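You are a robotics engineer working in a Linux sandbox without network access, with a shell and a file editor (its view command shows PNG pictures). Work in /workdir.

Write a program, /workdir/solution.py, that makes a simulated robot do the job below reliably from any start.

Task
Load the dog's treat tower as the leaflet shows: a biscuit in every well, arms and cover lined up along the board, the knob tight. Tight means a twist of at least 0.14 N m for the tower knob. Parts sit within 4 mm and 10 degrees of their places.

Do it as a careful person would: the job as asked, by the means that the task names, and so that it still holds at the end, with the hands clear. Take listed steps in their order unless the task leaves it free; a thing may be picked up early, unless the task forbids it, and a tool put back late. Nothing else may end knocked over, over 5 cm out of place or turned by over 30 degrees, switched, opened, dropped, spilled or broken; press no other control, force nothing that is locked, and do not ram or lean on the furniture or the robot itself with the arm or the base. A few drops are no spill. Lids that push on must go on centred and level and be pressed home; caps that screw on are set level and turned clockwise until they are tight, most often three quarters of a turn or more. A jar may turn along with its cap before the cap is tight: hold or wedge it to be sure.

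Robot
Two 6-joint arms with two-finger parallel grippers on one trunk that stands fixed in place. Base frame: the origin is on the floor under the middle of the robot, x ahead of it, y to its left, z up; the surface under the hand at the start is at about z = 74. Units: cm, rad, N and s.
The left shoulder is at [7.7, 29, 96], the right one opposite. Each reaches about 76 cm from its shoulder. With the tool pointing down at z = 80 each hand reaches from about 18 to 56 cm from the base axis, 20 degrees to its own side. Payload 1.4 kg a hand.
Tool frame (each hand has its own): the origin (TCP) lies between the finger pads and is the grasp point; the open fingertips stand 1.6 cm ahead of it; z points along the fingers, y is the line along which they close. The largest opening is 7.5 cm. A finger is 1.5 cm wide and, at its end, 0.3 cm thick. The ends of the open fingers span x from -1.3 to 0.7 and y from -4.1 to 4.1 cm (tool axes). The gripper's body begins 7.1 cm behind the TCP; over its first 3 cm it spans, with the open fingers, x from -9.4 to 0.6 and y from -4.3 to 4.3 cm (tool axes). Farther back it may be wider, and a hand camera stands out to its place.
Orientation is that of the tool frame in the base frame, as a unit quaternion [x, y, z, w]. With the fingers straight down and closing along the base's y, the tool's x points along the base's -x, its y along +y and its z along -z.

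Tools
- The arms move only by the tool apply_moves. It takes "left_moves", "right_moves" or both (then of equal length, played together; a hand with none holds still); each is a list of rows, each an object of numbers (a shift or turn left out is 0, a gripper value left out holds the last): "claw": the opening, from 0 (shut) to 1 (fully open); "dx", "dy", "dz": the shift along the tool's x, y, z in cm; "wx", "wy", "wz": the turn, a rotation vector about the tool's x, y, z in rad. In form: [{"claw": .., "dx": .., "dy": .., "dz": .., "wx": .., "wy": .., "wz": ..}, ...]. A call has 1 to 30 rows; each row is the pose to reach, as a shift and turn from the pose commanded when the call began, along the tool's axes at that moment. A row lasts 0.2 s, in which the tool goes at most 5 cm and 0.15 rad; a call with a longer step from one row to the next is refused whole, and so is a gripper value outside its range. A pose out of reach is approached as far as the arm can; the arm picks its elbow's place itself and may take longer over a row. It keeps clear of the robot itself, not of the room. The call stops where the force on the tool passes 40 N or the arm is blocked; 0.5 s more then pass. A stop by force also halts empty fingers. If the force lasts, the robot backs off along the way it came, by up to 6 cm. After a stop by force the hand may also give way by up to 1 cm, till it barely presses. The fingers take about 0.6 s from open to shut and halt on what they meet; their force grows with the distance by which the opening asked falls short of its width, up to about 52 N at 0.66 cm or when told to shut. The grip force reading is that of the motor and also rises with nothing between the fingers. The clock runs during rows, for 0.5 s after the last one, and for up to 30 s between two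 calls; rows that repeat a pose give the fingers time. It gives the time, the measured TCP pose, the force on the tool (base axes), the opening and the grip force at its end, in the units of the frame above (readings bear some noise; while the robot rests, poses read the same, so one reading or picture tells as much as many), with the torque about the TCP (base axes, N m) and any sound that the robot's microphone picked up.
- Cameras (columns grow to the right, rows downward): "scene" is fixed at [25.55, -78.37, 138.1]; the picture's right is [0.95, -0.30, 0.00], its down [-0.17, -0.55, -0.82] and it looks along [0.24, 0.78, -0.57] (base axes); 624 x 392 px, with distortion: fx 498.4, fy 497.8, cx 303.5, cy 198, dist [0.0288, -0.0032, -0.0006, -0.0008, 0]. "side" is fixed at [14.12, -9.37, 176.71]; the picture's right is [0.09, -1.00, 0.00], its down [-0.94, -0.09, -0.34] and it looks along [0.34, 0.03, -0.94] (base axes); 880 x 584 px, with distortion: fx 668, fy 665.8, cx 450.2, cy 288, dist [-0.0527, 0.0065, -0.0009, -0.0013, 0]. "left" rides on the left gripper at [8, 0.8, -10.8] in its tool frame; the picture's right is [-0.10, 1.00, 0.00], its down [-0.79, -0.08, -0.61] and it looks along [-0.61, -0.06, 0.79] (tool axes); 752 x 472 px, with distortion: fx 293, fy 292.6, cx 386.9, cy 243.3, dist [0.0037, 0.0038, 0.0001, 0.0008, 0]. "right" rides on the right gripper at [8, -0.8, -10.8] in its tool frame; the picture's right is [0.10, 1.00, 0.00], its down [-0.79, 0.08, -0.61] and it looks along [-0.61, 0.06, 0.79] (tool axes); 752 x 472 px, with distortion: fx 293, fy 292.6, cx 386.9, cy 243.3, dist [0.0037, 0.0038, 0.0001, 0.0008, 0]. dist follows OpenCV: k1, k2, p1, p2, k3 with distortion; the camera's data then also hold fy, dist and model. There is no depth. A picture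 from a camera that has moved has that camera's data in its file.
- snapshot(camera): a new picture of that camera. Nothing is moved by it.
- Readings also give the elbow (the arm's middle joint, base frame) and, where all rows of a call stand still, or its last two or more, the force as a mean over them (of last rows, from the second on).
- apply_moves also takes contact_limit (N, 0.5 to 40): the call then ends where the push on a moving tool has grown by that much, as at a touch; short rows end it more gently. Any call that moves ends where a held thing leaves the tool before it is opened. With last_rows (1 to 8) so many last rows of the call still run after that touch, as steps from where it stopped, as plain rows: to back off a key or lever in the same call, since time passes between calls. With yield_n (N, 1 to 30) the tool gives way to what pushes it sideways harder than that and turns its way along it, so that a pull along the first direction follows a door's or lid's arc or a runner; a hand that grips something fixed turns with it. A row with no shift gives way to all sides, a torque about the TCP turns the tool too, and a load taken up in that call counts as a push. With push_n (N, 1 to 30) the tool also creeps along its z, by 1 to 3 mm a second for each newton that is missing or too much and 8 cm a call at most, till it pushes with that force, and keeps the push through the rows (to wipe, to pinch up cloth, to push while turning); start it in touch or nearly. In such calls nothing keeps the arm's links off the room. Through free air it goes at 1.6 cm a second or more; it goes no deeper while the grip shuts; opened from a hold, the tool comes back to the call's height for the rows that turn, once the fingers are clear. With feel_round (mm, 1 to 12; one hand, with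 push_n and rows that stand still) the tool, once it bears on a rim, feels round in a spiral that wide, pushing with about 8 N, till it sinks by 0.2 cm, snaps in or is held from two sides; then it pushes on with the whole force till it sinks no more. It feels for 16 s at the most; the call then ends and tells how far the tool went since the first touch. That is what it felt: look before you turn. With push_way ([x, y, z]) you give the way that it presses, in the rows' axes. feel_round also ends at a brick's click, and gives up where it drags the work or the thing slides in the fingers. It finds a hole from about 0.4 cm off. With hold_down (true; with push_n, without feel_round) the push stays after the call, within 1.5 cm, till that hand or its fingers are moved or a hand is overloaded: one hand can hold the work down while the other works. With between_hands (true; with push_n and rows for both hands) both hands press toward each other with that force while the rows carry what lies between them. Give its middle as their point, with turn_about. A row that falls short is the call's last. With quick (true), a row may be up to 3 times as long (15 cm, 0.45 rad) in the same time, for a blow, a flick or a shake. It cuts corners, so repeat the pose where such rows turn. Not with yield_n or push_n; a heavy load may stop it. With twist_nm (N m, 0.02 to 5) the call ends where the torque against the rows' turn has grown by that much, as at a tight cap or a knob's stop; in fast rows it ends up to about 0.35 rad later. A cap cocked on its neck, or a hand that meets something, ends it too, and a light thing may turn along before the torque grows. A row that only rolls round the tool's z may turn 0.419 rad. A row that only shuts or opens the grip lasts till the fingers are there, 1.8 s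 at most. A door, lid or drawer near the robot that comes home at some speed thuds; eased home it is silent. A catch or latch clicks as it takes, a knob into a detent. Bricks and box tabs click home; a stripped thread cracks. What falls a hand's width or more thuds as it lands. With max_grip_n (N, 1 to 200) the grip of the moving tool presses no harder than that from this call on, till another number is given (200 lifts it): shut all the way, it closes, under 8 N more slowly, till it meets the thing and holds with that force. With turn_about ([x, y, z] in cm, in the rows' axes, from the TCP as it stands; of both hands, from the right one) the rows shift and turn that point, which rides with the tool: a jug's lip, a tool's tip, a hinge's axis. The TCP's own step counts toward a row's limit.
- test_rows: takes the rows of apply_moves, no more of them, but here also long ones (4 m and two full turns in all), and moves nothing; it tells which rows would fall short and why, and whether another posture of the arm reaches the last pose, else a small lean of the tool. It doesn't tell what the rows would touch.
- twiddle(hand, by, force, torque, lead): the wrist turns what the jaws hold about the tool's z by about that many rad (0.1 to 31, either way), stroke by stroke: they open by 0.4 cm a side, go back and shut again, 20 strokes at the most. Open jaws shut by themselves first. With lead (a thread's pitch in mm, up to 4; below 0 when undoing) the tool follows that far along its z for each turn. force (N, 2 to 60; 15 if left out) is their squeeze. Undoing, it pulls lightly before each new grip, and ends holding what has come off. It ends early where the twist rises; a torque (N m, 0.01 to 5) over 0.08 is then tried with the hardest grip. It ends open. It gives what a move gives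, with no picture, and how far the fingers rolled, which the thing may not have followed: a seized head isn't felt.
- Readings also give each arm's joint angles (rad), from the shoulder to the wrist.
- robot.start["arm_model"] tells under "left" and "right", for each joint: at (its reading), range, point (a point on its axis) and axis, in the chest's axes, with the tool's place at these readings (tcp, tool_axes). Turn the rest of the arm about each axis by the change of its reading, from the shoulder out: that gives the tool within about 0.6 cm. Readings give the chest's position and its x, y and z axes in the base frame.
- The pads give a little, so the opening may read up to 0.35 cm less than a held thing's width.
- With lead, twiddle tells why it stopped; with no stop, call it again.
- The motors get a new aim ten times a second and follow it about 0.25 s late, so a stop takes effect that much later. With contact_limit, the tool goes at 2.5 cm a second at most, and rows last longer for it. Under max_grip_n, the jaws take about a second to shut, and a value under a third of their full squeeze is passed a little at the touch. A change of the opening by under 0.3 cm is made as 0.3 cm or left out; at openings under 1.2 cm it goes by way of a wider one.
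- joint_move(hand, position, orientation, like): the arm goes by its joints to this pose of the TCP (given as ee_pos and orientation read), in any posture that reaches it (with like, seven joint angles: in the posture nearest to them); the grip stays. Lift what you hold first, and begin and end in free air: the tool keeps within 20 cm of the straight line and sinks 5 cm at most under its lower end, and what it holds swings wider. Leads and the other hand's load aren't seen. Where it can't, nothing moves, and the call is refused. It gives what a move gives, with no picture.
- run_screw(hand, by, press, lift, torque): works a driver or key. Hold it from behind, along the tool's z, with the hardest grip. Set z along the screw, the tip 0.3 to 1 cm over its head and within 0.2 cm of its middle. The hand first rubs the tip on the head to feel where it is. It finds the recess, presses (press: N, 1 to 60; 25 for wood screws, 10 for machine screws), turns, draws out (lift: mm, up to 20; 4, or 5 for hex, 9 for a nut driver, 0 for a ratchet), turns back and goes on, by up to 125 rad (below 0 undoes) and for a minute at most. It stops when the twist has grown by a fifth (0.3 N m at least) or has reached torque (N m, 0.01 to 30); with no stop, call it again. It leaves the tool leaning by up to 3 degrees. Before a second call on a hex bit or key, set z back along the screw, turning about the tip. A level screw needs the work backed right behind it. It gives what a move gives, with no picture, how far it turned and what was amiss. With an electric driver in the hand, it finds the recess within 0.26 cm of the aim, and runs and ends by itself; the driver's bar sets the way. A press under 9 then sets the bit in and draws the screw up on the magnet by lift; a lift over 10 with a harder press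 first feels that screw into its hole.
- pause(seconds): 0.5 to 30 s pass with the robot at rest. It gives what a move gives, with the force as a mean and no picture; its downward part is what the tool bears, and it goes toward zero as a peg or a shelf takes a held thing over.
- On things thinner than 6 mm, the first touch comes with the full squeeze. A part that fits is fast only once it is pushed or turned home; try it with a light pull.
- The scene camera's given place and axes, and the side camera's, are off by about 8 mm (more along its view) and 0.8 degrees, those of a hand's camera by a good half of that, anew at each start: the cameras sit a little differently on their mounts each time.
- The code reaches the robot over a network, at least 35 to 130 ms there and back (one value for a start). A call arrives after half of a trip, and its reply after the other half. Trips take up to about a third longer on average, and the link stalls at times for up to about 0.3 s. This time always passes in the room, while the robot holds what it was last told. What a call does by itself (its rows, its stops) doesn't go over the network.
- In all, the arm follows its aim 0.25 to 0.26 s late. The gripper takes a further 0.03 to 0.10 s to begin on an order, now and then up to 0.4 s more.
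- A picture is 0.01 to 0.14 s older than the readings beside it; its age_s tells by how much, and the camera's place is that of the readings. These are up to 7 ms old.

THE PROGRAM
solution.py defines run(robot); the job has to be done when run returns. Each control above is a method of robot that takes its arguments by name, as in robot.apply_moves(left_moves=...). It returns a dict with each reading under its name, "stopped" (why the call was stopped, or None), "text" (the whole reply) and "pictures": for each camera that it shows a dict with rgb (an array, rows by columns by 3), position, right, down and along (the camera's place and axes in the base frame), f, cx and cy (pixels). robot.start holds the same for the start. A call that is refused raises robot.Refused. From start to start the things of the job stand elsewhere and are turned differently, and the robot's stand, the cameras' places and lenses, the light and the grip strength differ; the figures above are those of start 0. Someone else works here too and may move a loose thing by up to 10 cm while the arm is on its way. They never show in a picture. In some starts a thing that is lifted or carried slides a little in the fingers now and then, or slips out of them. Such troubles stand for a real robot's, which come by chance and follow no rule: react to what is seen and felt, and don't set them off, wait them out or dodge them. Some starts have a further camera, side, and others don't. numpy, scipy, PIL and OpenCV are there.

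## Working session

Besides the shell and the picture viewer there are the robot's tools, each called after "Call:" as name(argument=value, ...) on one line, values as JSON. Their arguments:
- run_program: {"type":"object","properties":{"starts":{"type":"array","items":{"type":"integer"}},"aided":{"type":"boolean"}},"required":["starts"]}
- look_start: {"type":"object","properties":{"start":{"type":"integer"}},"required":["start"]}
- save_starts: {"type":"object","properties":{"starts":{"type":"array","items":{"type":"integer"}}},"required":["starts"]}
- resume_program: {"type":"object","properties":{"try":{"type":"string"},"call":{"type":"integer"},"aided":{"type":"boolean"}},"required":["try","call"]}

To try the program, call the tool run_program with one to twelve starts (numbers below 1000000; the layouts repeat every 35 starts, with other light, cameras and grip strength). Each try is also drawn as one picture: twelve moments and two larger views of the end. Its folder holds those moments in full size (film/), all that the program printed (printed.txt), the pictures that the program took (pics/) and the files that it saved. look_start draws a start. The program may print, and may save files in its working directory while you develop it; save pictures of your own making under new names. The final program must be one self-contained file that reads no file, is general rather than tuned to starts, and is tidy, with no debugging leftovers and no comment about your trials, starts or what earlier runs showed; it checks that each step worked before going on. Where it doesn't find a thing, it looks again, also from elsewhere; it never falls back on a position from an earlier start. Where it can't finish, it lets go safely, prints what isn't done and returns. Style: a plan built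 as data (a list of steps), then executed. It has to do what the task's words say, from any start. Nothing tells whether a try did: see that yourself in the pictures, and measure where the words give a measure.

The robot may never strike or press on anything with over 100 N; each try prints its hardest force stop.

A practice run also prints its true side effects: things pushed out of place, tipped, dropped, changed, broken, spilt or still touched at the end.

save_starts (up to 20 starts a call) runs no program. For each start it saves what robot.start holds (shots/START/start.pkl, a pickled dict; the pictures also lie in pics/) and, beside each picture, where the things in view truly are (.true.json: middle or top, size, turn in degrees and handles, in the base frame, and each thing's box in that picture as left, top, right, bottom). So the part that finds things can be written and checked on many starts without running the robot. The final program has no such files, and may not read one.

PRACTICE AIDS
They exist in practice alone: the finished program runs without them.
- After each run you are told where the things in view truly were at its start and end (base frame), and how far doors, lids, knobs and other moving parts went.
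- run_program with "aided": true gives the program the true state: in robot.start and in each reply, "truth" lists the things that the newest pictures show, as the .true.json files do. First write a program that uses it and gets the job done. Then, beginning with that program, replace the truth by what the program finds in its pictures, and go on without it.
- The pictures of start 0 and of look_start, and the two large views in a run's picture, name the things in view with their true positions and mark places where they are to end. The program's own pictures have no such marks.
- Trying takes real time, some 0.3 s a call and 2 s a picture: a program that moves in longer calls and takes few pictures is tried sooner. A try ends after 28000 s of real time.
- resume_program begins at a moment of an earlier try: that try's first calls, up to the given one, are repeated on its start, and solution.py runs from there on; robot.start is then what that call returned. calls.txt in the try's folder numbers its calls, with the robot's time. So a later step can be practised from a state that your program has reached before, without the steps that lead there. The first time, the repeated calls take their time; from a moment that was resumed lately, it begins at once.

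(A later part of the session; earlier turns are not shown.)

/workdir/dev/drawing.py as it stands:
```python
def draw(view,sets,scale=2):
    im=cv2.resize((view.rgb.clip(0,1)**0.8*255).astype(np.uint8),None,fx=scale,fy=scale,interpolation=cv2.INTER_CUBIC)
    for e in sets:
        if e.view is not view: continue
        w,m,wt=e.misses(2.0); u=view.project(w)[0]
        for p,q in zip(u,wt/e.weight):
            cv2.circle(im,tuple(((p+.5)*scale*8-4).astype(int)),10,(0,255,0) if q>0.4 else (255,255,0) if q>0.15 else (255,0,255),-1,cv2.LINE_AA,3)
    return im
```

```bash
cd /workdir && cat dev/wrap.py dev/ed.py dev/mkres.py; ls dev; ls runs | tail -30
```

```text
# ================= development logging
import pickle as _pk, time as _tm, os as _os
np.set_printoptions(precision=2, suppress=True, linewidth=170)
_F = open('log.txt', 'w'); _ST = dict(n=0, calls=0, t=0, truth=None, pic=None); _os.makedirs('looks', exist_ok=True)
def say(*a): print('%4d %5.0f' % (_ST['calls'], _ST['t']), *a, file=_F, flush=True)
class _Robot:
    def __init__(s, r): s.r, s.start, s.Refused = r, r.start, r.Refused
    def __getattr__(s, name):
        def call(**k):
            _ST['calls'] += 1
            o = getattr(s.r, name)(**k); _ST['t'] = o.get('time', _ST['t']); _ST['last'] = _ST.get('last', {}) | o
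            if name == 'snapshot': _ST['truth'] = o.get('truth'); _ST['pic'] = o['pictures'][k['camera']]
            if _ST.get('verbose') and name != 'snapshot':
                h = 'left' if 'left_moves' in k else 'right'; say('   ', name[:5], len(k.get(h + '_moves', [])), 'gap', o[h + '_finger_gap'], 'grip', o[h + '_grip_force'], 'z', o[h + '_ee_pos'][2], 'F', o[h + '_wrist_force'])
            if o.get('stopped'): say('STOP', o['stopped'])
            if 'out of reach' in o.get('text', ''): i = o['text'].index('out of reach'); say('SHORT', name, len(k.get('left_moves') or k.get('right_moves') or []), o['text'][max(0, i - 200):i + 200].replace('\n', ' '))
            for key in o:
                if 'sound' in key or 'heard' in key: say('SOUND', key, o[key])
            return o
        return call
_KEY = {'board': 'treat', 'blue arm': 'blue', 'yellow arm': 'yellow', 'green arm': 'green', 'cover': 'white', 'knob': 'tower', 'biscuit': 'dog'}
def _true(t):
    c = [x for x in _ST['truth'] or [] if x['name'].startswith(_KEY[t.name])]
    return min(c, key=lambda x: length(np.array(x['centre']) - carry(t.pose, (0, 0, t.shape.height / 2)))) if c else None
def _tp(x): return flat(*x['centre'][:2], x['foot_top_z'][0], np.radians(x['yaw']))
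def _state(S):
    return dict(laid=[t.laid for t in S.things], things=[(t.known, t.local, None if t.parent is None else S.things.index(t.parent) if t.parent in S.things else [h.tool for h in S.hands].index(t.parent) - 2) for t in S.things],
                hands=[{k: getattr(h, k) for k in ('offset', 'shift', 'fix', 'links', 'motors', 'gap', 'home', 'aim', 'lead', 'adrift')} | dict(mount=h.camera.local) for h in S.hands])
_look = Scene.look
def look(S, hand, *wanted):
    st = _state(S); before = hand.tool.pose; t0 = _tm.process_time(); held = hand.held; was = held and held.local
    try: _look(S, hand, *wanted)
    finally:
        _ST['n'] += 1; p = dict(_ST['pic']); p['rgb'] = cv2.imencode('.jpg', p['rgb'], [1, 97])[1]
        _pk.dump((st, hand.side, [S.things.index(w) for w in wanted], p, _ST['truth']), open('looks/%03d.pkl' % _ST['n'], 'wb'))
        out = []; b = _true(S.board)
        for w in dict.fromkeys(wanted):
            x = _true(w); s = '%s %.2f/%d' % (w.name[:5], w.support, w.seen)
            if x and b and w.parent is not None:
                B = _tp(b); B = B @ flat(0, 0, 0, np.pi * (abs(wrap(yaw_of(B) - yaw_of(S.board.pose))) > 1.5))
                e = inverse(S.board.pose) @ w.pose; c = carry(inverse(B), x['centre']); ec = carry(e, (0, 0, w.shape.height / 2))
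                if w.shape.long and not w.held: s += ' yaw %.1f/%.0f' % (np.degrees(wrap(yaw_of(e), np.pi)), np.degrees(wrap(np.radians(x['yaw']) - yaw_of(B), np.pi)))
                else: s += ' est%s true%s yaw %.1f/%.0f tilt %.1f/%s' % (ec, c, np.degrees(wrap(yaw_of(e), np.pi)), np.degrees(wrap(np.radians(x['yaw']) - yaw_of(B), np.pi)), np.degrees(np.arccos(min(1, e[2, 2]))), x['tilt'])
            out.append(s)
        if held and held.held and length(twist(was, held.local) * [1, 1, 1, 5, 5, 5]) > 0.4: out.append('SLID %s' % ((inverse(was) @ held.local)[:3, 3].round(2),) + ' %.1f' % np.degrees(length(twist(was, held.local)[3:])))
        say(' look', _ST['n'], hand.side[0], 'd%s' % (twist(before, hand.tool.pose) * [1, 1, 1, 57, 57, 57]).round(1), *out, '%.1fs' % (_tm.process_time() - t0))
Scene.look = look
_calibrate = Scene.calibrate
def calibrate(S, shots):
    _pk.dump([(s.hand.side, s.links, s.gap, dict(s.picture, rgb=cv2.imencode('.jpg', s.picture['rgb'], [1, 97])[1])) for s in shots], open('survey_%04d.pkl' % _ST['calls'], 'wb'))
    return _calibrate(S, shots)
Scene.calibrate = calibrate
_locate = Scene.locate
def locate(S, things, views, **k):
    many = len(views) > 1 and len(things) < 11; st = _state(S)
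    if many: _pk.dump((st, [(s.hand.side, s.links, s.gap, dict(s.picture, rgb=cv2.imencode('.jpg', s.picture['rgb'], [1, 97])[1])) for s in views]), open('tour_%04d.pkl' % _ST['calls'], 'wb'))
    _locate(S, things, views, **k)
    for t, (known, local, _) in zip(S.things, st['things']):
        if t in things and len(things) < 11 and (many or not t.known or length(t.place - local[:3, 3]) > 1): say(' locate', t.name, len(views), 'from', local[:3, 3], 'to', t.known and t.place, t.parent and t.parent.name, '%.2f' % t.support)
Scene.locate = locate
def _restore(S, st):
    for h, d in zip(S.hands, st['hands']):
        for k, v in d.items(): setattr(h, k, v)
        h.camera.local = d['mount']; h.tool.local = twisted(h.modelled(), h.fix); h.held = None
    for t, (known, local, parent) in zip(S.things, st['things']):
        t.known, t.local = known, local
        t.parent = None if parent is None else S.things[parent] if parent >= 0 else S.hands[parent + 2].tool
        if parent is not None and parent < 0: S.hands[parent + 2].held = t
    for t, l in zip(S.things, st.get('laid') or [t.local for t in S.things]): t.laid = l
_attempt = attempt
def attempt(scene, title, step, *d):
    say('STEP', step.__name__, *d); _ST['S'] = scene
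    r = _attempt(scene, title, step, *d)
    if step is survey: say(' offsets', *[np.degrees(h.offset).round(1) for h in scene.hands], 'known', sum(t.known for t in scene.things))
    _pk.dump((_state(scene), _ST['calls']), open('state_%04d.pkl' % _ST['calls'], 'wb'))
    return r
_take = take
def take(scene, thing, hand, grip, *a):
    say(' take', thing.name, hand.side, 'tilt %.0f' % np.degrees(np.arccos(-grip[2, 2])), thing.place)
    try: _take(scene, thing, hand, grip, *a)
    finally: say('  gap', hand.gap, _ST['last'].get(hand.side + '_grip_force'))
_slide = slide_down
def slide_down(scene, hand, goal, local):
    c = _ST['calls']; _slide(scene, hand, goal, local); say(' slid in', _ST['calls'] - c, 'calls', twist(hand.held.pose, goal.pose(local)) * [1, 1, 1, 57, 57, 57], _ST['last'][hand.side + '_wrist_force'])
_sits = sits
def sits(scene, hand, goal, local, depth):
    r = _sits(scene, hand, goal, local, depth); say('  SITS' if r else '  SITS NOT', hand.held.name, depth, (inverse(goal.pose(local)) @ hand.held.pose)[:3, 3], _ST['last'][hand.side + '_wrist_force']); return r
_come = come_down
def come_down(scene, w, layers):
    if w: say(' sweep', 'push' if w.way else 'gather %d' % len(layers), w.hand.side, np.degrees([w.start, w.end, w.tilt]).round())
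    return _come(scene, w, layers)
_drag = drag
def drag(scene, part): say(' drag', part.name); _drag(scene, part)
_setd = set_down
def set_down(*a): say(' set_down'); _setd(*a)
_turn = turn_knob
def turn_knob(scene, stroke):
    M = []; h = stroke.hand
    def follow(*a, **k): Hand.follow(h, *a, **k); M.append(h.torque[2])
    h.follow = follow
    try: return _turn(scene, stroke)
    finally:
        del h.follow
        if M: say(' stroke', h.side[0], np.degrees([stroke.tilt, stroke.arc]).round(), 'left %.2f' % (stroke.knob.local[2, 3] - scene.top()), 'M %.2f %.2f' % (min(M), np.median(M)), M[-10:] if max(M) > 0.2 else max(M))
_init = Trouble.__init__
def _tinit(s, *a): say('TROUBLE', *a); _init(s, *a)
Trouble.__init__ = _tinit
_run = run
def run(robot):
    _ST['quiet'] = 1
    _pk.dump({k: v if k != 'pictures' else {c: dict(p, rgb=p['rgb'][::8, ::8].copy()) for c, p in v.items()} for k, v in robot.start.items() if k not in ('truth', 'text')}, open('start.pkl', 'wb'))
    _run(_Robot(robot)); say('END cpu %.0f' % _tm.process_time())
def sub(p,old,new):
    p='/workdir/'+p; s=open(p).read(); assert s.count(old)==1,(p,old,s.count(old)); open(p,'w').write(s.replace(old,new))
def cut(p,a,b,new):
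    p='/workdir/'+p; s=open(p).read(); i=s.index(a); j=s.index(b,i) if b else len(s); open(p,'w').write(s[:i]+new+s[j:])
# mkres.py RUN CALL body.py : dev/r.py resumes with the scene as it was; body defines go(scene, robot)
import sys,pickle,base64,zlib,os,re
run,call,body=sys.argv[1:4]; d='/workdir/runs/'+run
st,calls=pickle.load(open(f'{d}/state_{int(call):04d}.pkl','rb'))
if os.path.exists(d+'/start.pkl'): start=pickle.load(open(d+'/start.pkl','rb'))
else:
    s=pickle.load(open('/workdir/shots/%s/start.pkl'%re.search(r'start(\d+)',run)[1],'rb'))
    start={k:v if k!='pictures' else {c:dict(p,rgb=None) for c,p in v.items()} for k,v in s.items() if k not in('truth','text')}
blob=base64.b64encode(zlib.compress(pickle.dumps((st,calls,start)))).decode()
open('/workdir/dev/r.py','w').write(open(body).read()+f'''
def run(robot):
    import base64, zlib
    st, _ST['calls'], start = _pk.loads(zlib.decompress(base64.b64decode("{blob}")))
    _pk.dump(start, open('start.pkl', 'wb'))
    R = _Robot(robot); R.start = start
    S = _ST['S'] = Scene(R); _restore(S, st)
    go(S, R)
''')
a.png
b.png
b1.py
b2.py
b3.py
b4.py
b5.py
b50.py
b51.py
b52.py
b6.py
b7.py
b8.py
cal.pkl
colstat.py
common.py
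drawing.py
drops.npy
e1.py
e2.py
e3.py
e4.py
e5.py
ed.py
ends.py
ends2.py
explib.py
g1.py
g2.py
g3.py
hy.pkl
i1.py
i2.py
k1.py
k1.txt
k2.py
k2.txt
k3.py
k4.py
k5.py
k6.py
kin.py
kin3.pkl
kinsim.py
m_scene0.png
m_scene1.png
m_side0.png
m_side1.png
mkres.py
mkres2.py
o1.txt
o2.txt
p1.pkl
p2.pkl
plot.py
r.py
replay.py
shapefit.py
show1.py
t1.py
t10.py
t11.py
t12.py
t13.py
t14.py
t15.py
t16.py
t17.py
t18.py
t19.py
t2.py
t20.py
t21.py
t22.py
t23.py
t24.py
t3.py
t30.py
t31.py
t32.py
t33.py
t34.py
t35.py
t36.py
t37.py
t38.py
t39.py
t4.py
t40.py
t41.py
t42.py
t43.py
t44.py
t45.py
t46.py
t47.py
t48.py
t49.py
t5.py
t50.py
t51.py
t52.py
t53.py
t54.py
t55.py
t56.py
t57.py
t58.py
t59.py
t6.py
t60.py
t61.py
t62.py
t63.py
t64.py
t65.py
t66.py
t7.py
t8.py
t9.py
tri.py
vis.py
wrap.py
x.py
yaws.py
049_start27
050_start10
050_start11
050_start13
050_start16
050_start17
050_start18
050_start20
050_start22
050_start24
050_start25
050_start26
050_start9
051_start10
052_start10
053_start10
054_start10
055_start10
056_start10
056_start12
056_start13
056_start24
056_start25
056_start26
056_start4
056_start9
057_start10
057_start13
057_start26
057_start4
```

```bash
cd /workdir && cat dev/t43.py dev/t54.py dev/t65.py dev/replay.py dev/common.py dev/ends.py
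```

```text
# replay all looks; report troubles and large errors against the truth, relative to the board
from replay import *
import glob,vis
KEY={'board': 'treat', 'blue arm': 'blue', 'yellow arm': 'yellow', 'green arm': 'green', 'cover': 'white', 'knob': 'tower', 'biscuit': 'dog'}
def err(S,w,tr):
    b=[x for x in tr if 'board' in x['name']]; c=[x for x in tr if x['name'].startswith(KEY[w.name])]
    if not b or not c: return None
    b=b[0]; Bt=flat(*b['centre'][:2],74,np.radians(b['yaw']))
    if abs(wrap(yaw_of(Bt)-yaw_of(S.board.pose)))>1.5: Bt=Bt@flat(0,0,0,np.pi)
    e=carry(Bt@inverse(S.board.pose)@w.pose,(0,0,w.shape.height/2))
    return min((e-x['centre'] for x in c),key=length)
if __name__=='__main__':
  exec(os.environ.get('SET',''),vars(vis)); E={}; U={}; low=[]
  for run in sys.argv[1:]:
    laid=None
    for f in sorted(glob.glob(f'/workdir/runs/{run}/looks/*.pkl')):
        n=int(f[-7:-4]); S,hand,wanted,tr=restore(run,n)
        if not S.board.known: continue
        if hand.held is None: laid=None
        elif laid is None: laid=hand.held.local
        if hand.held: hand.held.laid=laid; hand.squeeze=2
        try: S.look(hand,*wanted)
        except Trouble as e: print(run,n,e); continue
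        for w in wanted:
            U.setdefault(w.kind+('H' if w.held else 'P' if w.parent else ''),[]).append(w.support)
            if w.support<0.36: low.append('%s:%d %s %.2f'%(run,n,w.name[:5],w.support))
        if hand.held in wanted and tr and (e:=err(S,hand.held,tr)) is not None:
            if length(e[:2])>0.35: print('   ',run,n,hand.held.name,e,'%.2f'%hand.held.support)
            else: E.setdefault(hand.held.kind,[]).append(e)
  print(*['%s rms %s'%(k,np.sqrt((np.array(v)**2).mean(0)).round(3).tolist()) for k,v in E.items()])
  print(*['%s %s'%(k,np.percentile(v,[0,10,50])) for k,v in sorted(U.items())]); print(low)
# calibrate again on saved surveys; compare with what the run found
from t42 import *
for run in sys.argv[1:]:
    d='/workdir/runs/'+run; f=sorted(glob.glob(d+'/survey_*.pkl'))
    if not f: continue
    st=pickle.load(open(sorted(glob.glob(d+'/state_*.pkl'))[0],'rb'))[0]
    S=Scene(Fake(pickle.load(open(d+'/start.pkl','rb')) if os.path.exists(d+'/start.pkl') else load(int(run.split('start')[1])))); ok=S.calibrate(shots_of(S,f[-1]))
    print(run,ok,sum(t.known for t in S.things),sum(k for k,_,_ in st['things']),np.array([length(t.place-l[:3,3]) for t,(k,l,_) in zip(S.things[:6],st['things'])]).round(1),np.array([t.support for t in S.things[:6]]),flush=True)
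from vis import *
D=pickle.load(open('kin3.pkl','rb'))
def mk(h,x,frac):
    turned=h.chain.forward(h.home+x[:6]*(0,0,0,1,1,1)); sh=twist(turned,h.chain.forward(h.home))[:3]*frac+x[6:9]
    return lambda q: shifted(h.chain.forward(q+x[:6]),sh)
for frac,j,sd in ((1,.006,.001),(1,.006,.3),(1,.006,.6),(.85,.006,.3),(.85,.004,.5),(.85,.01,.5)):
  out=[];A=[]
  for run,(rows,B,bt) in D.items():
    S=Scene(Fake(pickle.load(open('/workdir/runs/'+run+'/start.pkl','rb'))))
    def res(x,kk):
        M=[mk(h,x[9*i:],frac) for i,h in enumerate(S.hands)]; Bt=flat(B[0,3]+x[18],B[1,3]+x[19],74,yaw_of(B)+x[20])
        return np.array([twist(M[s=='right'](q),Bt@T) for s,q,T,k in rows if k==kk])
    pr=np.tile(np.repeat([j,.05,sd],3),2)
    r=least_squares(lambda x:np.r_[(res(x,0)/np.repeat([.2,.006],3)).ravel(),x[:18]/pr],np.zeros(21),loss='soft_l1',max_nfev=25,x_scale=np.r_[pr,1,1,.02])
    e=res(r.x,1); A.append(e); out.append('%s %.2f/%.2f'%(run[9:],np.sqrt((e[:,:3]**2).sum(1).mean()),np.linalg.norm(e[:,:3],axis=1).max()))
  A=np.vstack(A)*[1,1,1,57,57,57]; print(frac,j,sd,'mean',A.mean(0),'sd',A.std(0)); print('   ',*out,flush=True)
from vis import *
import sys,vis
def restore(run,n):
    d='/workdir/runs/'+run
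    st,side,wanted,p,tr=pickle.load(open(f'{d}/looks/{n:03d}.pkl','rb'))
    if os.path.exists(d+'/start.pkl'): start=pickle.load(open(d+'/start.pkl','rb'))
    else: start=load(int(run.split('start')[1]))
    S=Scene(Fake(start))
    for h,dd in zip(S.hands,st['hands']):
        for k,v in dd.items(): setattr(h,k,v)
        h.camera.local=dd['mount']; h.tool.local=twisted(h.modelled(),h.fix)
    for t,(known,local,parent) in zip(S.things,st['things']):
        t.known,t.local=known,local
        t.parent=None if parent is None else S.things[parent] if parent>=0 else S.hands[parent+2].tool
        if parent is not None and parent<0: S.hands[parent+2].held=t
    for t,l in zip(S.things,st.get('laid') or [t.local for t in S.things]): t.laid=l
    hand=S.hands[side=='right']; p=dict(p,rgb=cv2.imdecode(p['rgb'],1),cast=hand.cast); hand.picture=lambda:p
    return S,hand,[S.things[i] for i in wanted],tr
import os
_rf=Scene.refine
def _refine(S,*a,**k): S.edges=_rf(S,*a,**k); return S.edges
Scene.refine=_refine
def relook(run,n):
    S,hand,wanted,tr=restore(run,n)
    try: S.look(hand,*wanted)
    except Trouble as e: print(n,e)
    return S,hand,wanted,tr
if __name__=='__main__':
    ims=[]
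    for a in sys.argv[2:]:
        run,n=a.split(':') if ':' in a else (sys.argv[1],a)
        S,hand,wanted,tr=relook(run,int(n)); print(n,*['%s %.2f/%d'%(w.name,w.support,w.seen) for w in wanted])
        ims.append(draw(View(hand.picture(),hand.camera),[],1)[::-1,::-1] if not S.edges else draw(S.edges[0].view,S.edges,1)[::-1,::-1])
    mont(ims,'a.png',2,1)
import pickle, json, numpy as np, cv2
def load(n):
    return pickle.load(open(f'/workdir/shots/{n}/start.pkl','rb'))
def truth(n):
    import glob
    out={}
    for f in sorted(glob.glob(f'/workdir/shots/{n}/pics/*.true.json')):
        for t in json.load(open(f))['things']:
            out[(t['name'],tuple(t['centre']))]=t
    return list(out.values())
def save(name,rgb): cv2.imwrite('/workdir/dev/'+name, np.ascontiguousarray(rgb[...,::-1]))
def mont(ims,name,cols=2,scale=1):
    ims=[cv2.resize(a,None,fx=scale,fy=scale,interpolation=cv2.INTER_CUBIC if scale>1 else cv2.INTER_AREA) for a in ims]
    h=max(a.shape[0] for a in ims); w=max(a.shape[1] for a in ims)
    ims=[np.pad(a,((0,h-a.shape[0]),(0,w-a.shape[1]),(0,0))) for a in ims]
    while len(ims)%cols: ims.append(np.zeros_like(ims[0]))
    save(name,np.vstack([np.hstack(ims[i:i+cols]) for i in range(0,len(ims),cols)]))
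def rd(f): return cv2.imread(f)[...,::-1].copy()
# biscuit offsets from the wells, from the last look that shows each
import pickle,glob,sys,numpy as np
for d in sorted(glob.glob('/workdir/runs/%s_start*'%sys.argv[1])):
    got={}
    for f in sorted(glob.glob(d+'/looks/*.pkl')):
        tr=pickle.load(open(f,'rb'))[4]; b=[x for x in tr if 'board' in x['name']]
        if not b: continue
        b=b[0]; a=np.radians(b['yaw']); R=np.array([[np.cos(a),np.sin(a)],[-np.sin(a),np.cos(a)]])
        for x in tr:
            if x['name'].startswith('dog') and min(abs(x['centre'][2]-z) for z in(78.5,80.9,83.4))<0.15:
                p=R@(np.array(x['centre'][:2])-b['centre'][:2]); k=(round((x['centre'][2]-78.5)/2.4),int(np.sign(p[0])))
                if abs(abs(p[0])-6.8)<1: got.setdefault(k,[]).append(p-(6.8*k[1],0))
    print(d[-11:],*['%.2f'%np.hypot(*np.mean(v[-3:],0)) for k,v in sorted(got.items())],'| first',*['%.2f'%np.hypot(*v[0]) for k,v in sorted(got.items())])
```

```bash
cd /workdir && for r in 051_start10 052_start10 053_start10 054_start10 055_start10 056_start10 057_start10 057_start4; do echo == $r; tail -40 runs/$r/log.txt | cut -c1-220; done
```

```text
== 051_start10
== 052_start10
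== 053_start10
== 054_start10
== 055_start10
== 056_start10
== 057_start10
== 057_start4tail: cannot open 'runs/051_start10/log.txt' for reading: No such file or directory
tail: cannot open 'runs/052_start10/log.txt' for reading: No such file or directory
tail: cannot open 'runs/053_start10/log.txt' for reading: No such file or directory
tail: cannot open 'runs/054_start10/log.txt' for reading: No such file or directory
tail: cannot open 'runs/055_start10/log.txt' for reading: No such file or directory
tail: cannot open 'runs/056_start10/log.txt' for reading: No such file or directory
tail: cannot open 'runs/057_start10/log.txt' for reading: No such file or directory
tail: cannot open 'runs/057_start4/log.txt' for reading: No such file or directory
```

```bash
cd /workdir && for r in 051_start10 053_start10 055_start10 056_start10 056_start4 057_start10 057_start4; do echo == $r; ls runs/$r; head -30 runs/$r/printed.txt | cut -c1-260; done
```

```text
== 051_start10
calls.txt
film
film.png
printed.txt
solution.py
{'stopped': None, 'time': 141.2, 'left_ee_pos': [53.94, 37.61, 76.4], 'left_wrist_force': [-0.9, -0.4, -0.3], 'left_finger_gap': 4.99, 'left_grip_force': 0.1}
time: 141.2 | left_ee_pos: [53.94, 37.61, 76.4] | left_orientation: [-0.006, 0.937, 0.009, 0.35] | left_wrist_force: [-0.9, -0.4, -0.3] | left_wrist_torque: [0.02, 0.01, -0.01] | left_finger_gap: 4.99 | left_grip_force: 0.1 | left_joint angles: [-0.178, 0.709,
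== 053_start10
calls.txt
film
film.png
printed.txt
solution.py
{'stopped': None, 'time': 143.1, 'left_ee_pos': [53.94, 37.63, 76.41], 'left_wrist_force': [-0.3, -0.3, -0.4], 'left_mean force': [0.43, 0.12, -0.24], 'left_finger_gap': 3.2, 'left_grip_force': 0.1}
time: 143.1 | left_ee_pos: [53.94, 37.63, 76.41] | left_orientation: [-0.006, 0.937, 0.01, 0.35] | left_wrist_force: [-0.3, -0.3, -0.4] | left_mean force: [0.43, 0.12, -0.24] | left_wrist_torque: [-0.01, 0.03, 0.01] | left_finger_gap: 3.2 | left_grip_force: 0.
== 055_start10
calls.txt
film
film.png
printed.txt
solution.py
{'stopped': None, 'time': 144.9, 'left_ee_pos': [53.94, 37.64, 76.41], 'left_wrist_force': [-0.3, -0.3, -0.4], 'left_mean force': [0.4, 0.1, -0.23], 'left_finger_gap': 4.99, 'left_grip_force': 0.1}
time: 144.9 | left_ee_pos: [53.94, 37.64, 76.41] | left_orientation: [-0.006, 0.937, 0.01, 0.35] | left_wrist_force: [-0.3, -0.3, -0.4] | left_mean force: [0.4, 0.1, -0.23] | left_wrist_torque: [-0.01, 0.03, 0.01] | left_finger_gap: 4.99 | left_grip_force: 0.1
== 056_start10
calls.txt
film
film.png
pics
printed.txt
solution.py
[([3.2, 3.2], [20, 20], [2.89, 2.89]), ([3.2, 3.2], [20, 20], [2.89, 2.89]), ([4.21, 4.21], [20, 20], [3.9, 3.9])]
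== 056_start4
calls.txt
film
film.png
pics
printed.txt
solution.py
[([3.18, 3.18], [17, 17], [2.9, 2.9]), ([3.18, 3.18], [17, 17], [2.9, 2.9]), ([4.2, 4.2], [20, 20], [3.88, 3.88])]
== 057_start10
calls.txt
film
film.png
pics
printed.txt
solution.py
fresh [-0.002 -0.002]
shut [0. 0.] [0. 0.] [-0.019  0.045]
shut [0. 0.] [-0.006  0.003]
top [7.29 7.22] [7.29 7.49] [-0.006 -0.002]
shut [0. 0.] [0. 0.] open [7.49 7.49] [-0.019 -0.019]
== 057_start4
calls.txt
film
film.png
pics
printed.txt
solution.py
fresh [-0.002 -0.002]
shut [0. 0.] [0. 0.] [-0.011 -0.055]
shut [0. 0.] [-0.032 -0.055]
top [7.28 7.24] [7.28 7.24] [-0.032 -0.055]
shut [0. 0.] [0. 0.] open [7.46 7.49] [-0.032 -0.002]
```

```bash
cd /workdir && for r in 055_start10 056_start10 057_start10; do echo == $r; tail -32 runs/$r/solution.py | cut -c1-220; done; cat runs/056*/printed.txt | cut -c1-250; cat runs/057*/printed.txt; cat runs/055_start10/printed.txt | cut -c1-200; ls runs/055_start10/*; cat runs/055_start10/calls.txt | tail -20
```

```text
== 055_start10
def run(robot):
    s = robot.start
    print({k: v for k, v in s.items() if k in ('time', 'stopped', 'heard') or k.startswith('left') and ('gap' in k or 'force' in k or 'pos' in k)})
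    print(s['text'][:260].replace('\n', ' | '))
== 056_start10
def run(robot):
    def g(l, r):
        o = robot.apply_moves(left_moves=[{"claw": l / 7.5}], right_moves=[{"claw": r / 7.5}])
        return [o['left_finger_gap'], o['right_finger_gap']]
    out = []
    for at in (3.2, 3.2, 4.2):
        g(5.0, 5.0); s = g(at, at); th = [None, None]
        for k in range(8, 32):
            n = g(s[0] - k / 100, s[1] - k / 100)
            th = [t or (k if x < y - 0.05 else None) for t, x, y in zip(th, n, s)]
            if all(th): break
        out.append((s, th, n))
    print(out)
== 057_start10
import numpy as np
def run(robot):
    def g(l):
        o = robot.apply_moves(left_moves=[{"claw": l / 7.5}], right_moves=[{"claw": l / 7.5}])
        return np.array([o['left_finger_gap'], o['right_finger_gap']])
    def phase(): return np.mean([g(x) - x for x in (6.6, 6.1, 5.7, 5.0, 4.6, 4.1, 3.7, 3.2, 2.8, 2.3, 2.9, 3.5)], axis=0).round(3)
    print('fresh', phase())
    print('shut', g(0), g(0), phase())
    print('shut', g(0), phase())
    print('top', g(7.25), g(7.5), phase())
    print('shut', g(0), g(0), 'open', g(7.5), phase())
[([3.2, 3.2], [20, 20], [2.89, 2.89]), ([3.2, 3.2], [20, 20], [2.89, 2.89]), ([4.21, 4.21], [20, 20], [3.9, 3.9])]
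[([3.2, 3.2], [20, 20], [2.91, 2.91]), ([3.2, 3.2], [20, 20], [2.91, 2.91]), ([4.2, 4.2], [20, 20], [3.89, 3.89])]
[([3.19, 3.19], [21, 21], [2.91, 2.91]), ([3.19, 3.19], [21, 21], [2.91, 2.91]), ([4.2, 4.2], [20, 20], [3.89, 3.89])]
[([3.2, 3.2], [20, 20], [2.9, 2.9]), ([3.2, 3.2], [20, 20], [2.9, 2.9]), ([4.19, 4.19], [20, 20], [3.91, 3.91])]
[([3.19, 3.19], [21, 21], [2.91, 2.91]), ([3.19, 3.19], [21, 21], [2.91, 2.91]), ([4.19, 4.19], [20, 20], [3.91, 3.91])]
[([3.2, 3.2], [20, 20], [2.89, 2.89]), ([3.2, 3.2], [20, 20], [2.89, 2.89]), ([4.21, 4.21], [20, 20], [3.9, 3.9])]
[([3.18, 3.18], [17, 17], [2.9, 2.9]), ([3.18, 3.18], [17, 17], [2.9, 2.9]), ([4.2, 4.2], [20, 20], [3.88, 3.88])]
[([3.2, 3.2], [20, 20], [2.9, 2.9]), ([3.2, 3.2], [20, 20], [2.9, 2.9]), ([4.2, 4.2], [20, 20], [3.9, 3.9])]
fresh [-0.002 -0.002]
shut [0. 0.] [0. 0.] [-0.019  0.045]
shut [0. 0.] [-0.006  0.003]
top [7.29 7.22] [7.29 7.49] [-0.006 -0.002]
shut [0. 0.] [0. 0.] open [7.49 7.49] [-0.019 -0.019]
fresh [0.001 0.001]
shut [0. 0.] [0. 0.] [-0.021 -0.038]
shut [0. 0.] [ 0.029 -0.021]
top [7.22 7.28] [7.5  7.28] [ 0.001 -0.021]
shut [0. 0.] [0. 0.] open [7.45 7.5 ] [-0.003  0.001]
fresh [-0.002 -0.002]
shut [0. 0.] [0. 0.] [-0.006 -0.006]
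shut [0. 0.] [ 0.019 -0.002]
top [7.22 7.29] [7.49 7.29] [-0.002 -0.002]
shut [0. 0.] [0. 0.] open [7.49 7.49] [-0.002 -0.002]
fresh [-0.002 -0.002]
shut [0. 0.] [0. 0.] [-0.011 -0.055]
shut [0. 0.] [-0.032 -0.055]
top [7.28 7.24] [7.28 7.24] [-0.032 -0.055]
shut [0. 0.] [0. 0.] open [7.46 7.49] [-0.032 -0.002]
{'stopped': None, 'time': 144.9, 'left_ee_pos': [53.94, 37.64, 76.41], 'left_wrist_force': [-0.3, -0.3, -0.4], 'left_mean force': [0.4, 0.1, -0.23], 'left_finger_gap': 4.99, 'left_grip_force': 0.1}
time: 144.9 | left_ee_pos: [53.94, 37.64, 76.41] | left_orientation: [-0.006, 0.937, 0.01, 0.35] | left_wrist_force: [-0.3, -0.3, -0.4] | left_mean force: [0.4, 0.1, -0.23] | left_wrist_torque: [-0.01
runs/055_start10/calls.txt
runs/055_start10/film.png
runs/055_start10/printed.txt
runs/055_start10/solution.py

runs/055_start10/film:
00_140s.png
01_140s.png
02_140s.png
03_140s.png
04_140s.png
05_140s.png
06_145s.png
07_145s.png
08_145s.png
09_145s.png
10_145s.png
11_145s.png
51 104.4 s apply_moves
52 106.7 s apply_moves
53 106.8 s snapshot
54 111.2 s apply_moves
55 111.3 s snapshot
56 113.7 s apply_moves
57 120.4 s apply_moves
58 122.6 s apply_moves
59 124.4 s apply_moves
60 124.6 s snapshot
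61 132.4 s apply_moves
62 136.8 s apply_moves
63 137.0 s snapshot
64 139.5 s apply_moves
65 139.6 s snapshot
66 141.2 s apply_moves
67 142.2 s apply_moves
68 143.1 s apply_moves
69 143.9 s apply_moves
70 144.9 s apply_moves
```

```bash
cd /workdir && grep -h -A3 "take biscuit" runs/050*/log.txt runs/04[2-9]*/log.txt | grep " gap " | awk '{print $4, $5}' | sort | uniq -c
```

```text
      1 2.9 4.1
      1 2.9 4.2
      1 2.91 2.2
      1 2.91 2.5
      1 2.91 3.1
      1 2.91 3.4
      1 2.91 3.9
      1 2.91 4.0
      1 2.91 4.4
      1 2.91 4.7
      2 2.91 5.3
      1 2.91 5.5
      1 2.91 5.9
      1 2.92 1.4
      1 2.92 1.5
      1 2.92 1.8
      1 2.92 2.0
      1 2.92 2.1
      1 2.92 2.3
      1 2.92 2.6
      1 2.92 2.7
      1 2.92 2.9
      1 2.92 3.0
      1 2.92 3.1
      2 2.92 3.5
      1 2.92 3.6
      3 2.92 3.8
      2 2.92 3.9
      2 2.92 4.1
      1 2.92 4.3
      3 2.92 4.4
      1 2.92 4.5
      2 2.92 4.9
      1 2.92 5.0
      1 2.92 5.1
      1 2.92 5.2
      1 2.92 5.5
      1 2.92 5.6
      1 2.93 1.1
      1 2.93 1.4
      1 2.93 1.9
      1 2.93 2.0
      3 2.93 2.1
      2 2.93 2.2
      2 2.93 2.4
      1 2.93 2.8
      3 2.93 3.4
      2 2.93 3.7
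      1 2.93 4.1
      2 2.93 4.4
      1 2.93 5.2
      1 2.93 6.1
      1 2.94 1.3
      1 2.94 1.5
      1 2.94 1.7
      2 2.94 1.8
      1 2.94 1.9
      4 2.94 2.0
      2 2.94 2.1
      3 2.94 2.2
      1 2.94 2.3
      2 2.94 2.4
      3 2.94 2.5
      3 2.94 2.6
      7 2.94 2.7
      1 2.94 2.8
      1 2.94 3.0
      1 2.94 3.2
      1 2.94 3.3
      1 2.94 3.4
      1 2.94 3.5
      1 2.94 3.6
      2 2.94 3.8
      2 2.94 3.9
      1 2.94 4.0
      1 2.94 4.1
      2 2.94 4.3
      1 2.94 4.4
      1 2.94 4.5
      2 2.94 4.6
      2 2.94 4.7
      1 2.94 4.9
      1 2.94 5.5
      1 2.94 5.7
      1 2.94 5.8
      1 2.94 5.9
      2 2.95 2.4
      1 2.95 2.8
      1 2.95 3.0
      1 2.96 1.7
      1 2.96 2.4
      3 2.96 2.9
      2 2.96 3.1
      1 2.96 3.5
      1 2.96 3.7
      1 2.97 2.7
      1 2.97 2.9
      1 2.97 3.0
```

```bash
cd /workdir/dev && cat vis.py | head -40 && time python t65.py
```

```text
from common import *
import glob,time
for f in sorted(glob.glob('/workdir/src/[a-y]_*.py')): exec(compile(open(f).read(),f,'exec'))
np.set_printoptions(precision=2,suppress=True,linewidth=170)
exec(open('/workdir/dev/drawing.py').read())
def true_bodies(T):
    out=[]
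    for t in T:
        k=t['name'].split()[0]; P=flat(*t['centre'][:2],t['foot_top_z'][0],np.radians(t['yaw']))
        if 'board' in t['name']:
            b=Body('board',P,SHAPES['board'],'wood'); out+=[b,Body('post',pose(),SHAPES['post'],'steel',b)]
        elif k in('blue','green','yellow'): out.append(Body(k,P,SHAPES['arm'],k))
        elif k=='white': out.append(Body(k,P,SHAPES['cover'],k))
        elif k=='dog': out.append(Body('biscuit',P,SHAPES['biscuit'],'biscuit'))
        elif k=='tower': out.append(Body('knob',P,SHAPES['knob'],'red'))
    return out
class Fake:
    def __init__(s,start): s.start=start
1 0.006 0.001 mean [-0.13  0.05 -0.21  0.05  0.16  0.01] sd [0.31 0.3  0.18 0.44 0.52 0.37]
    13 0.57/1.05 16 0.30/0.65 20 0.53/1.04 24 1.03/1.03 25 0.92/2.72 9 0.51/1.01 10 0.48/0.80 22 0.32/0.82 26 0.48/0.91 18 0.35/0.67
1 0.006 0.3 mean [-0.15  0.04 -0.21  0.06  0.16  0.01] sd [0.28 0.3  0.19 0.44 0.5  0.36]
    13 0.47/0.84 16 0.32/0.65 20 0.53/1.03 24 0.55/0.55 25 0.91/2.71 9 0.50/1.01 10 0.48/0.79 22 0.33/0.84 26 0.48/0.88 18 0.34/0.66
1 0.006 0.6 mean [-0.16  0.04 -0.21  0.06  0.16  0.01] sd [0.29 0.3  0.2  0.44 0.5  0.36]
    13 0.46/0.82 16 0.34/0.70 20 0.53/1.03 24 0.57/0.57 25 0.92/2.72 9 0.50/1.01 10 0.48/0.78 22 0.34/0.84 26 0.48/0.88 18 0.34/0.65
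0.85 0.006 0.3 mean [-0.15  0.04 -0.21  0.06  0.16  0.01] sd [0.27 0.3  0.19 0.44 0.5  0.36]
    13 0.46/0.81 16 0.32/0.65 20 0.52/1.01 24 0.54/0.54 25 0.89/2.65 9 0.50/1.02 10 0.48/0.79 22 0.33/0.84 26 0.48/0.88 18 0.34/0.66
0.85 0.004 0.5 mean [-0.14  0.05 -0.2   0.07  0.16  0.01] sd [0.29 0.3  0.2  0.45 0.49 0.36]
    13 0.45/0.81 16 0.33/0.70 20 0.53/1.02 24 0.53/0.53 25 0.91/2.70 9 0.51/1.08 10 0.49/0.79 22 0.33/0.84 26 0.49/0.87 18 0.34/0.65
0.85 0.01 0.5 mean [-0.17  0.04 -0.21  0.06  0.17  0.01] sd [0.27 0.29 0.19 0.44 0.5  0.36]
    13 0.46/0.81 16 0.34/0.69 20 0.52/1.02 24 0.61/0.61 25 0.90/2.66 9 0.50/0.97 10 0.47/0.79 22 0.34/0.85 26 0.48/0.90 18 0.35/0.66
real	0m17.878s
user	0m17.927s
sys	0m0.069s
```

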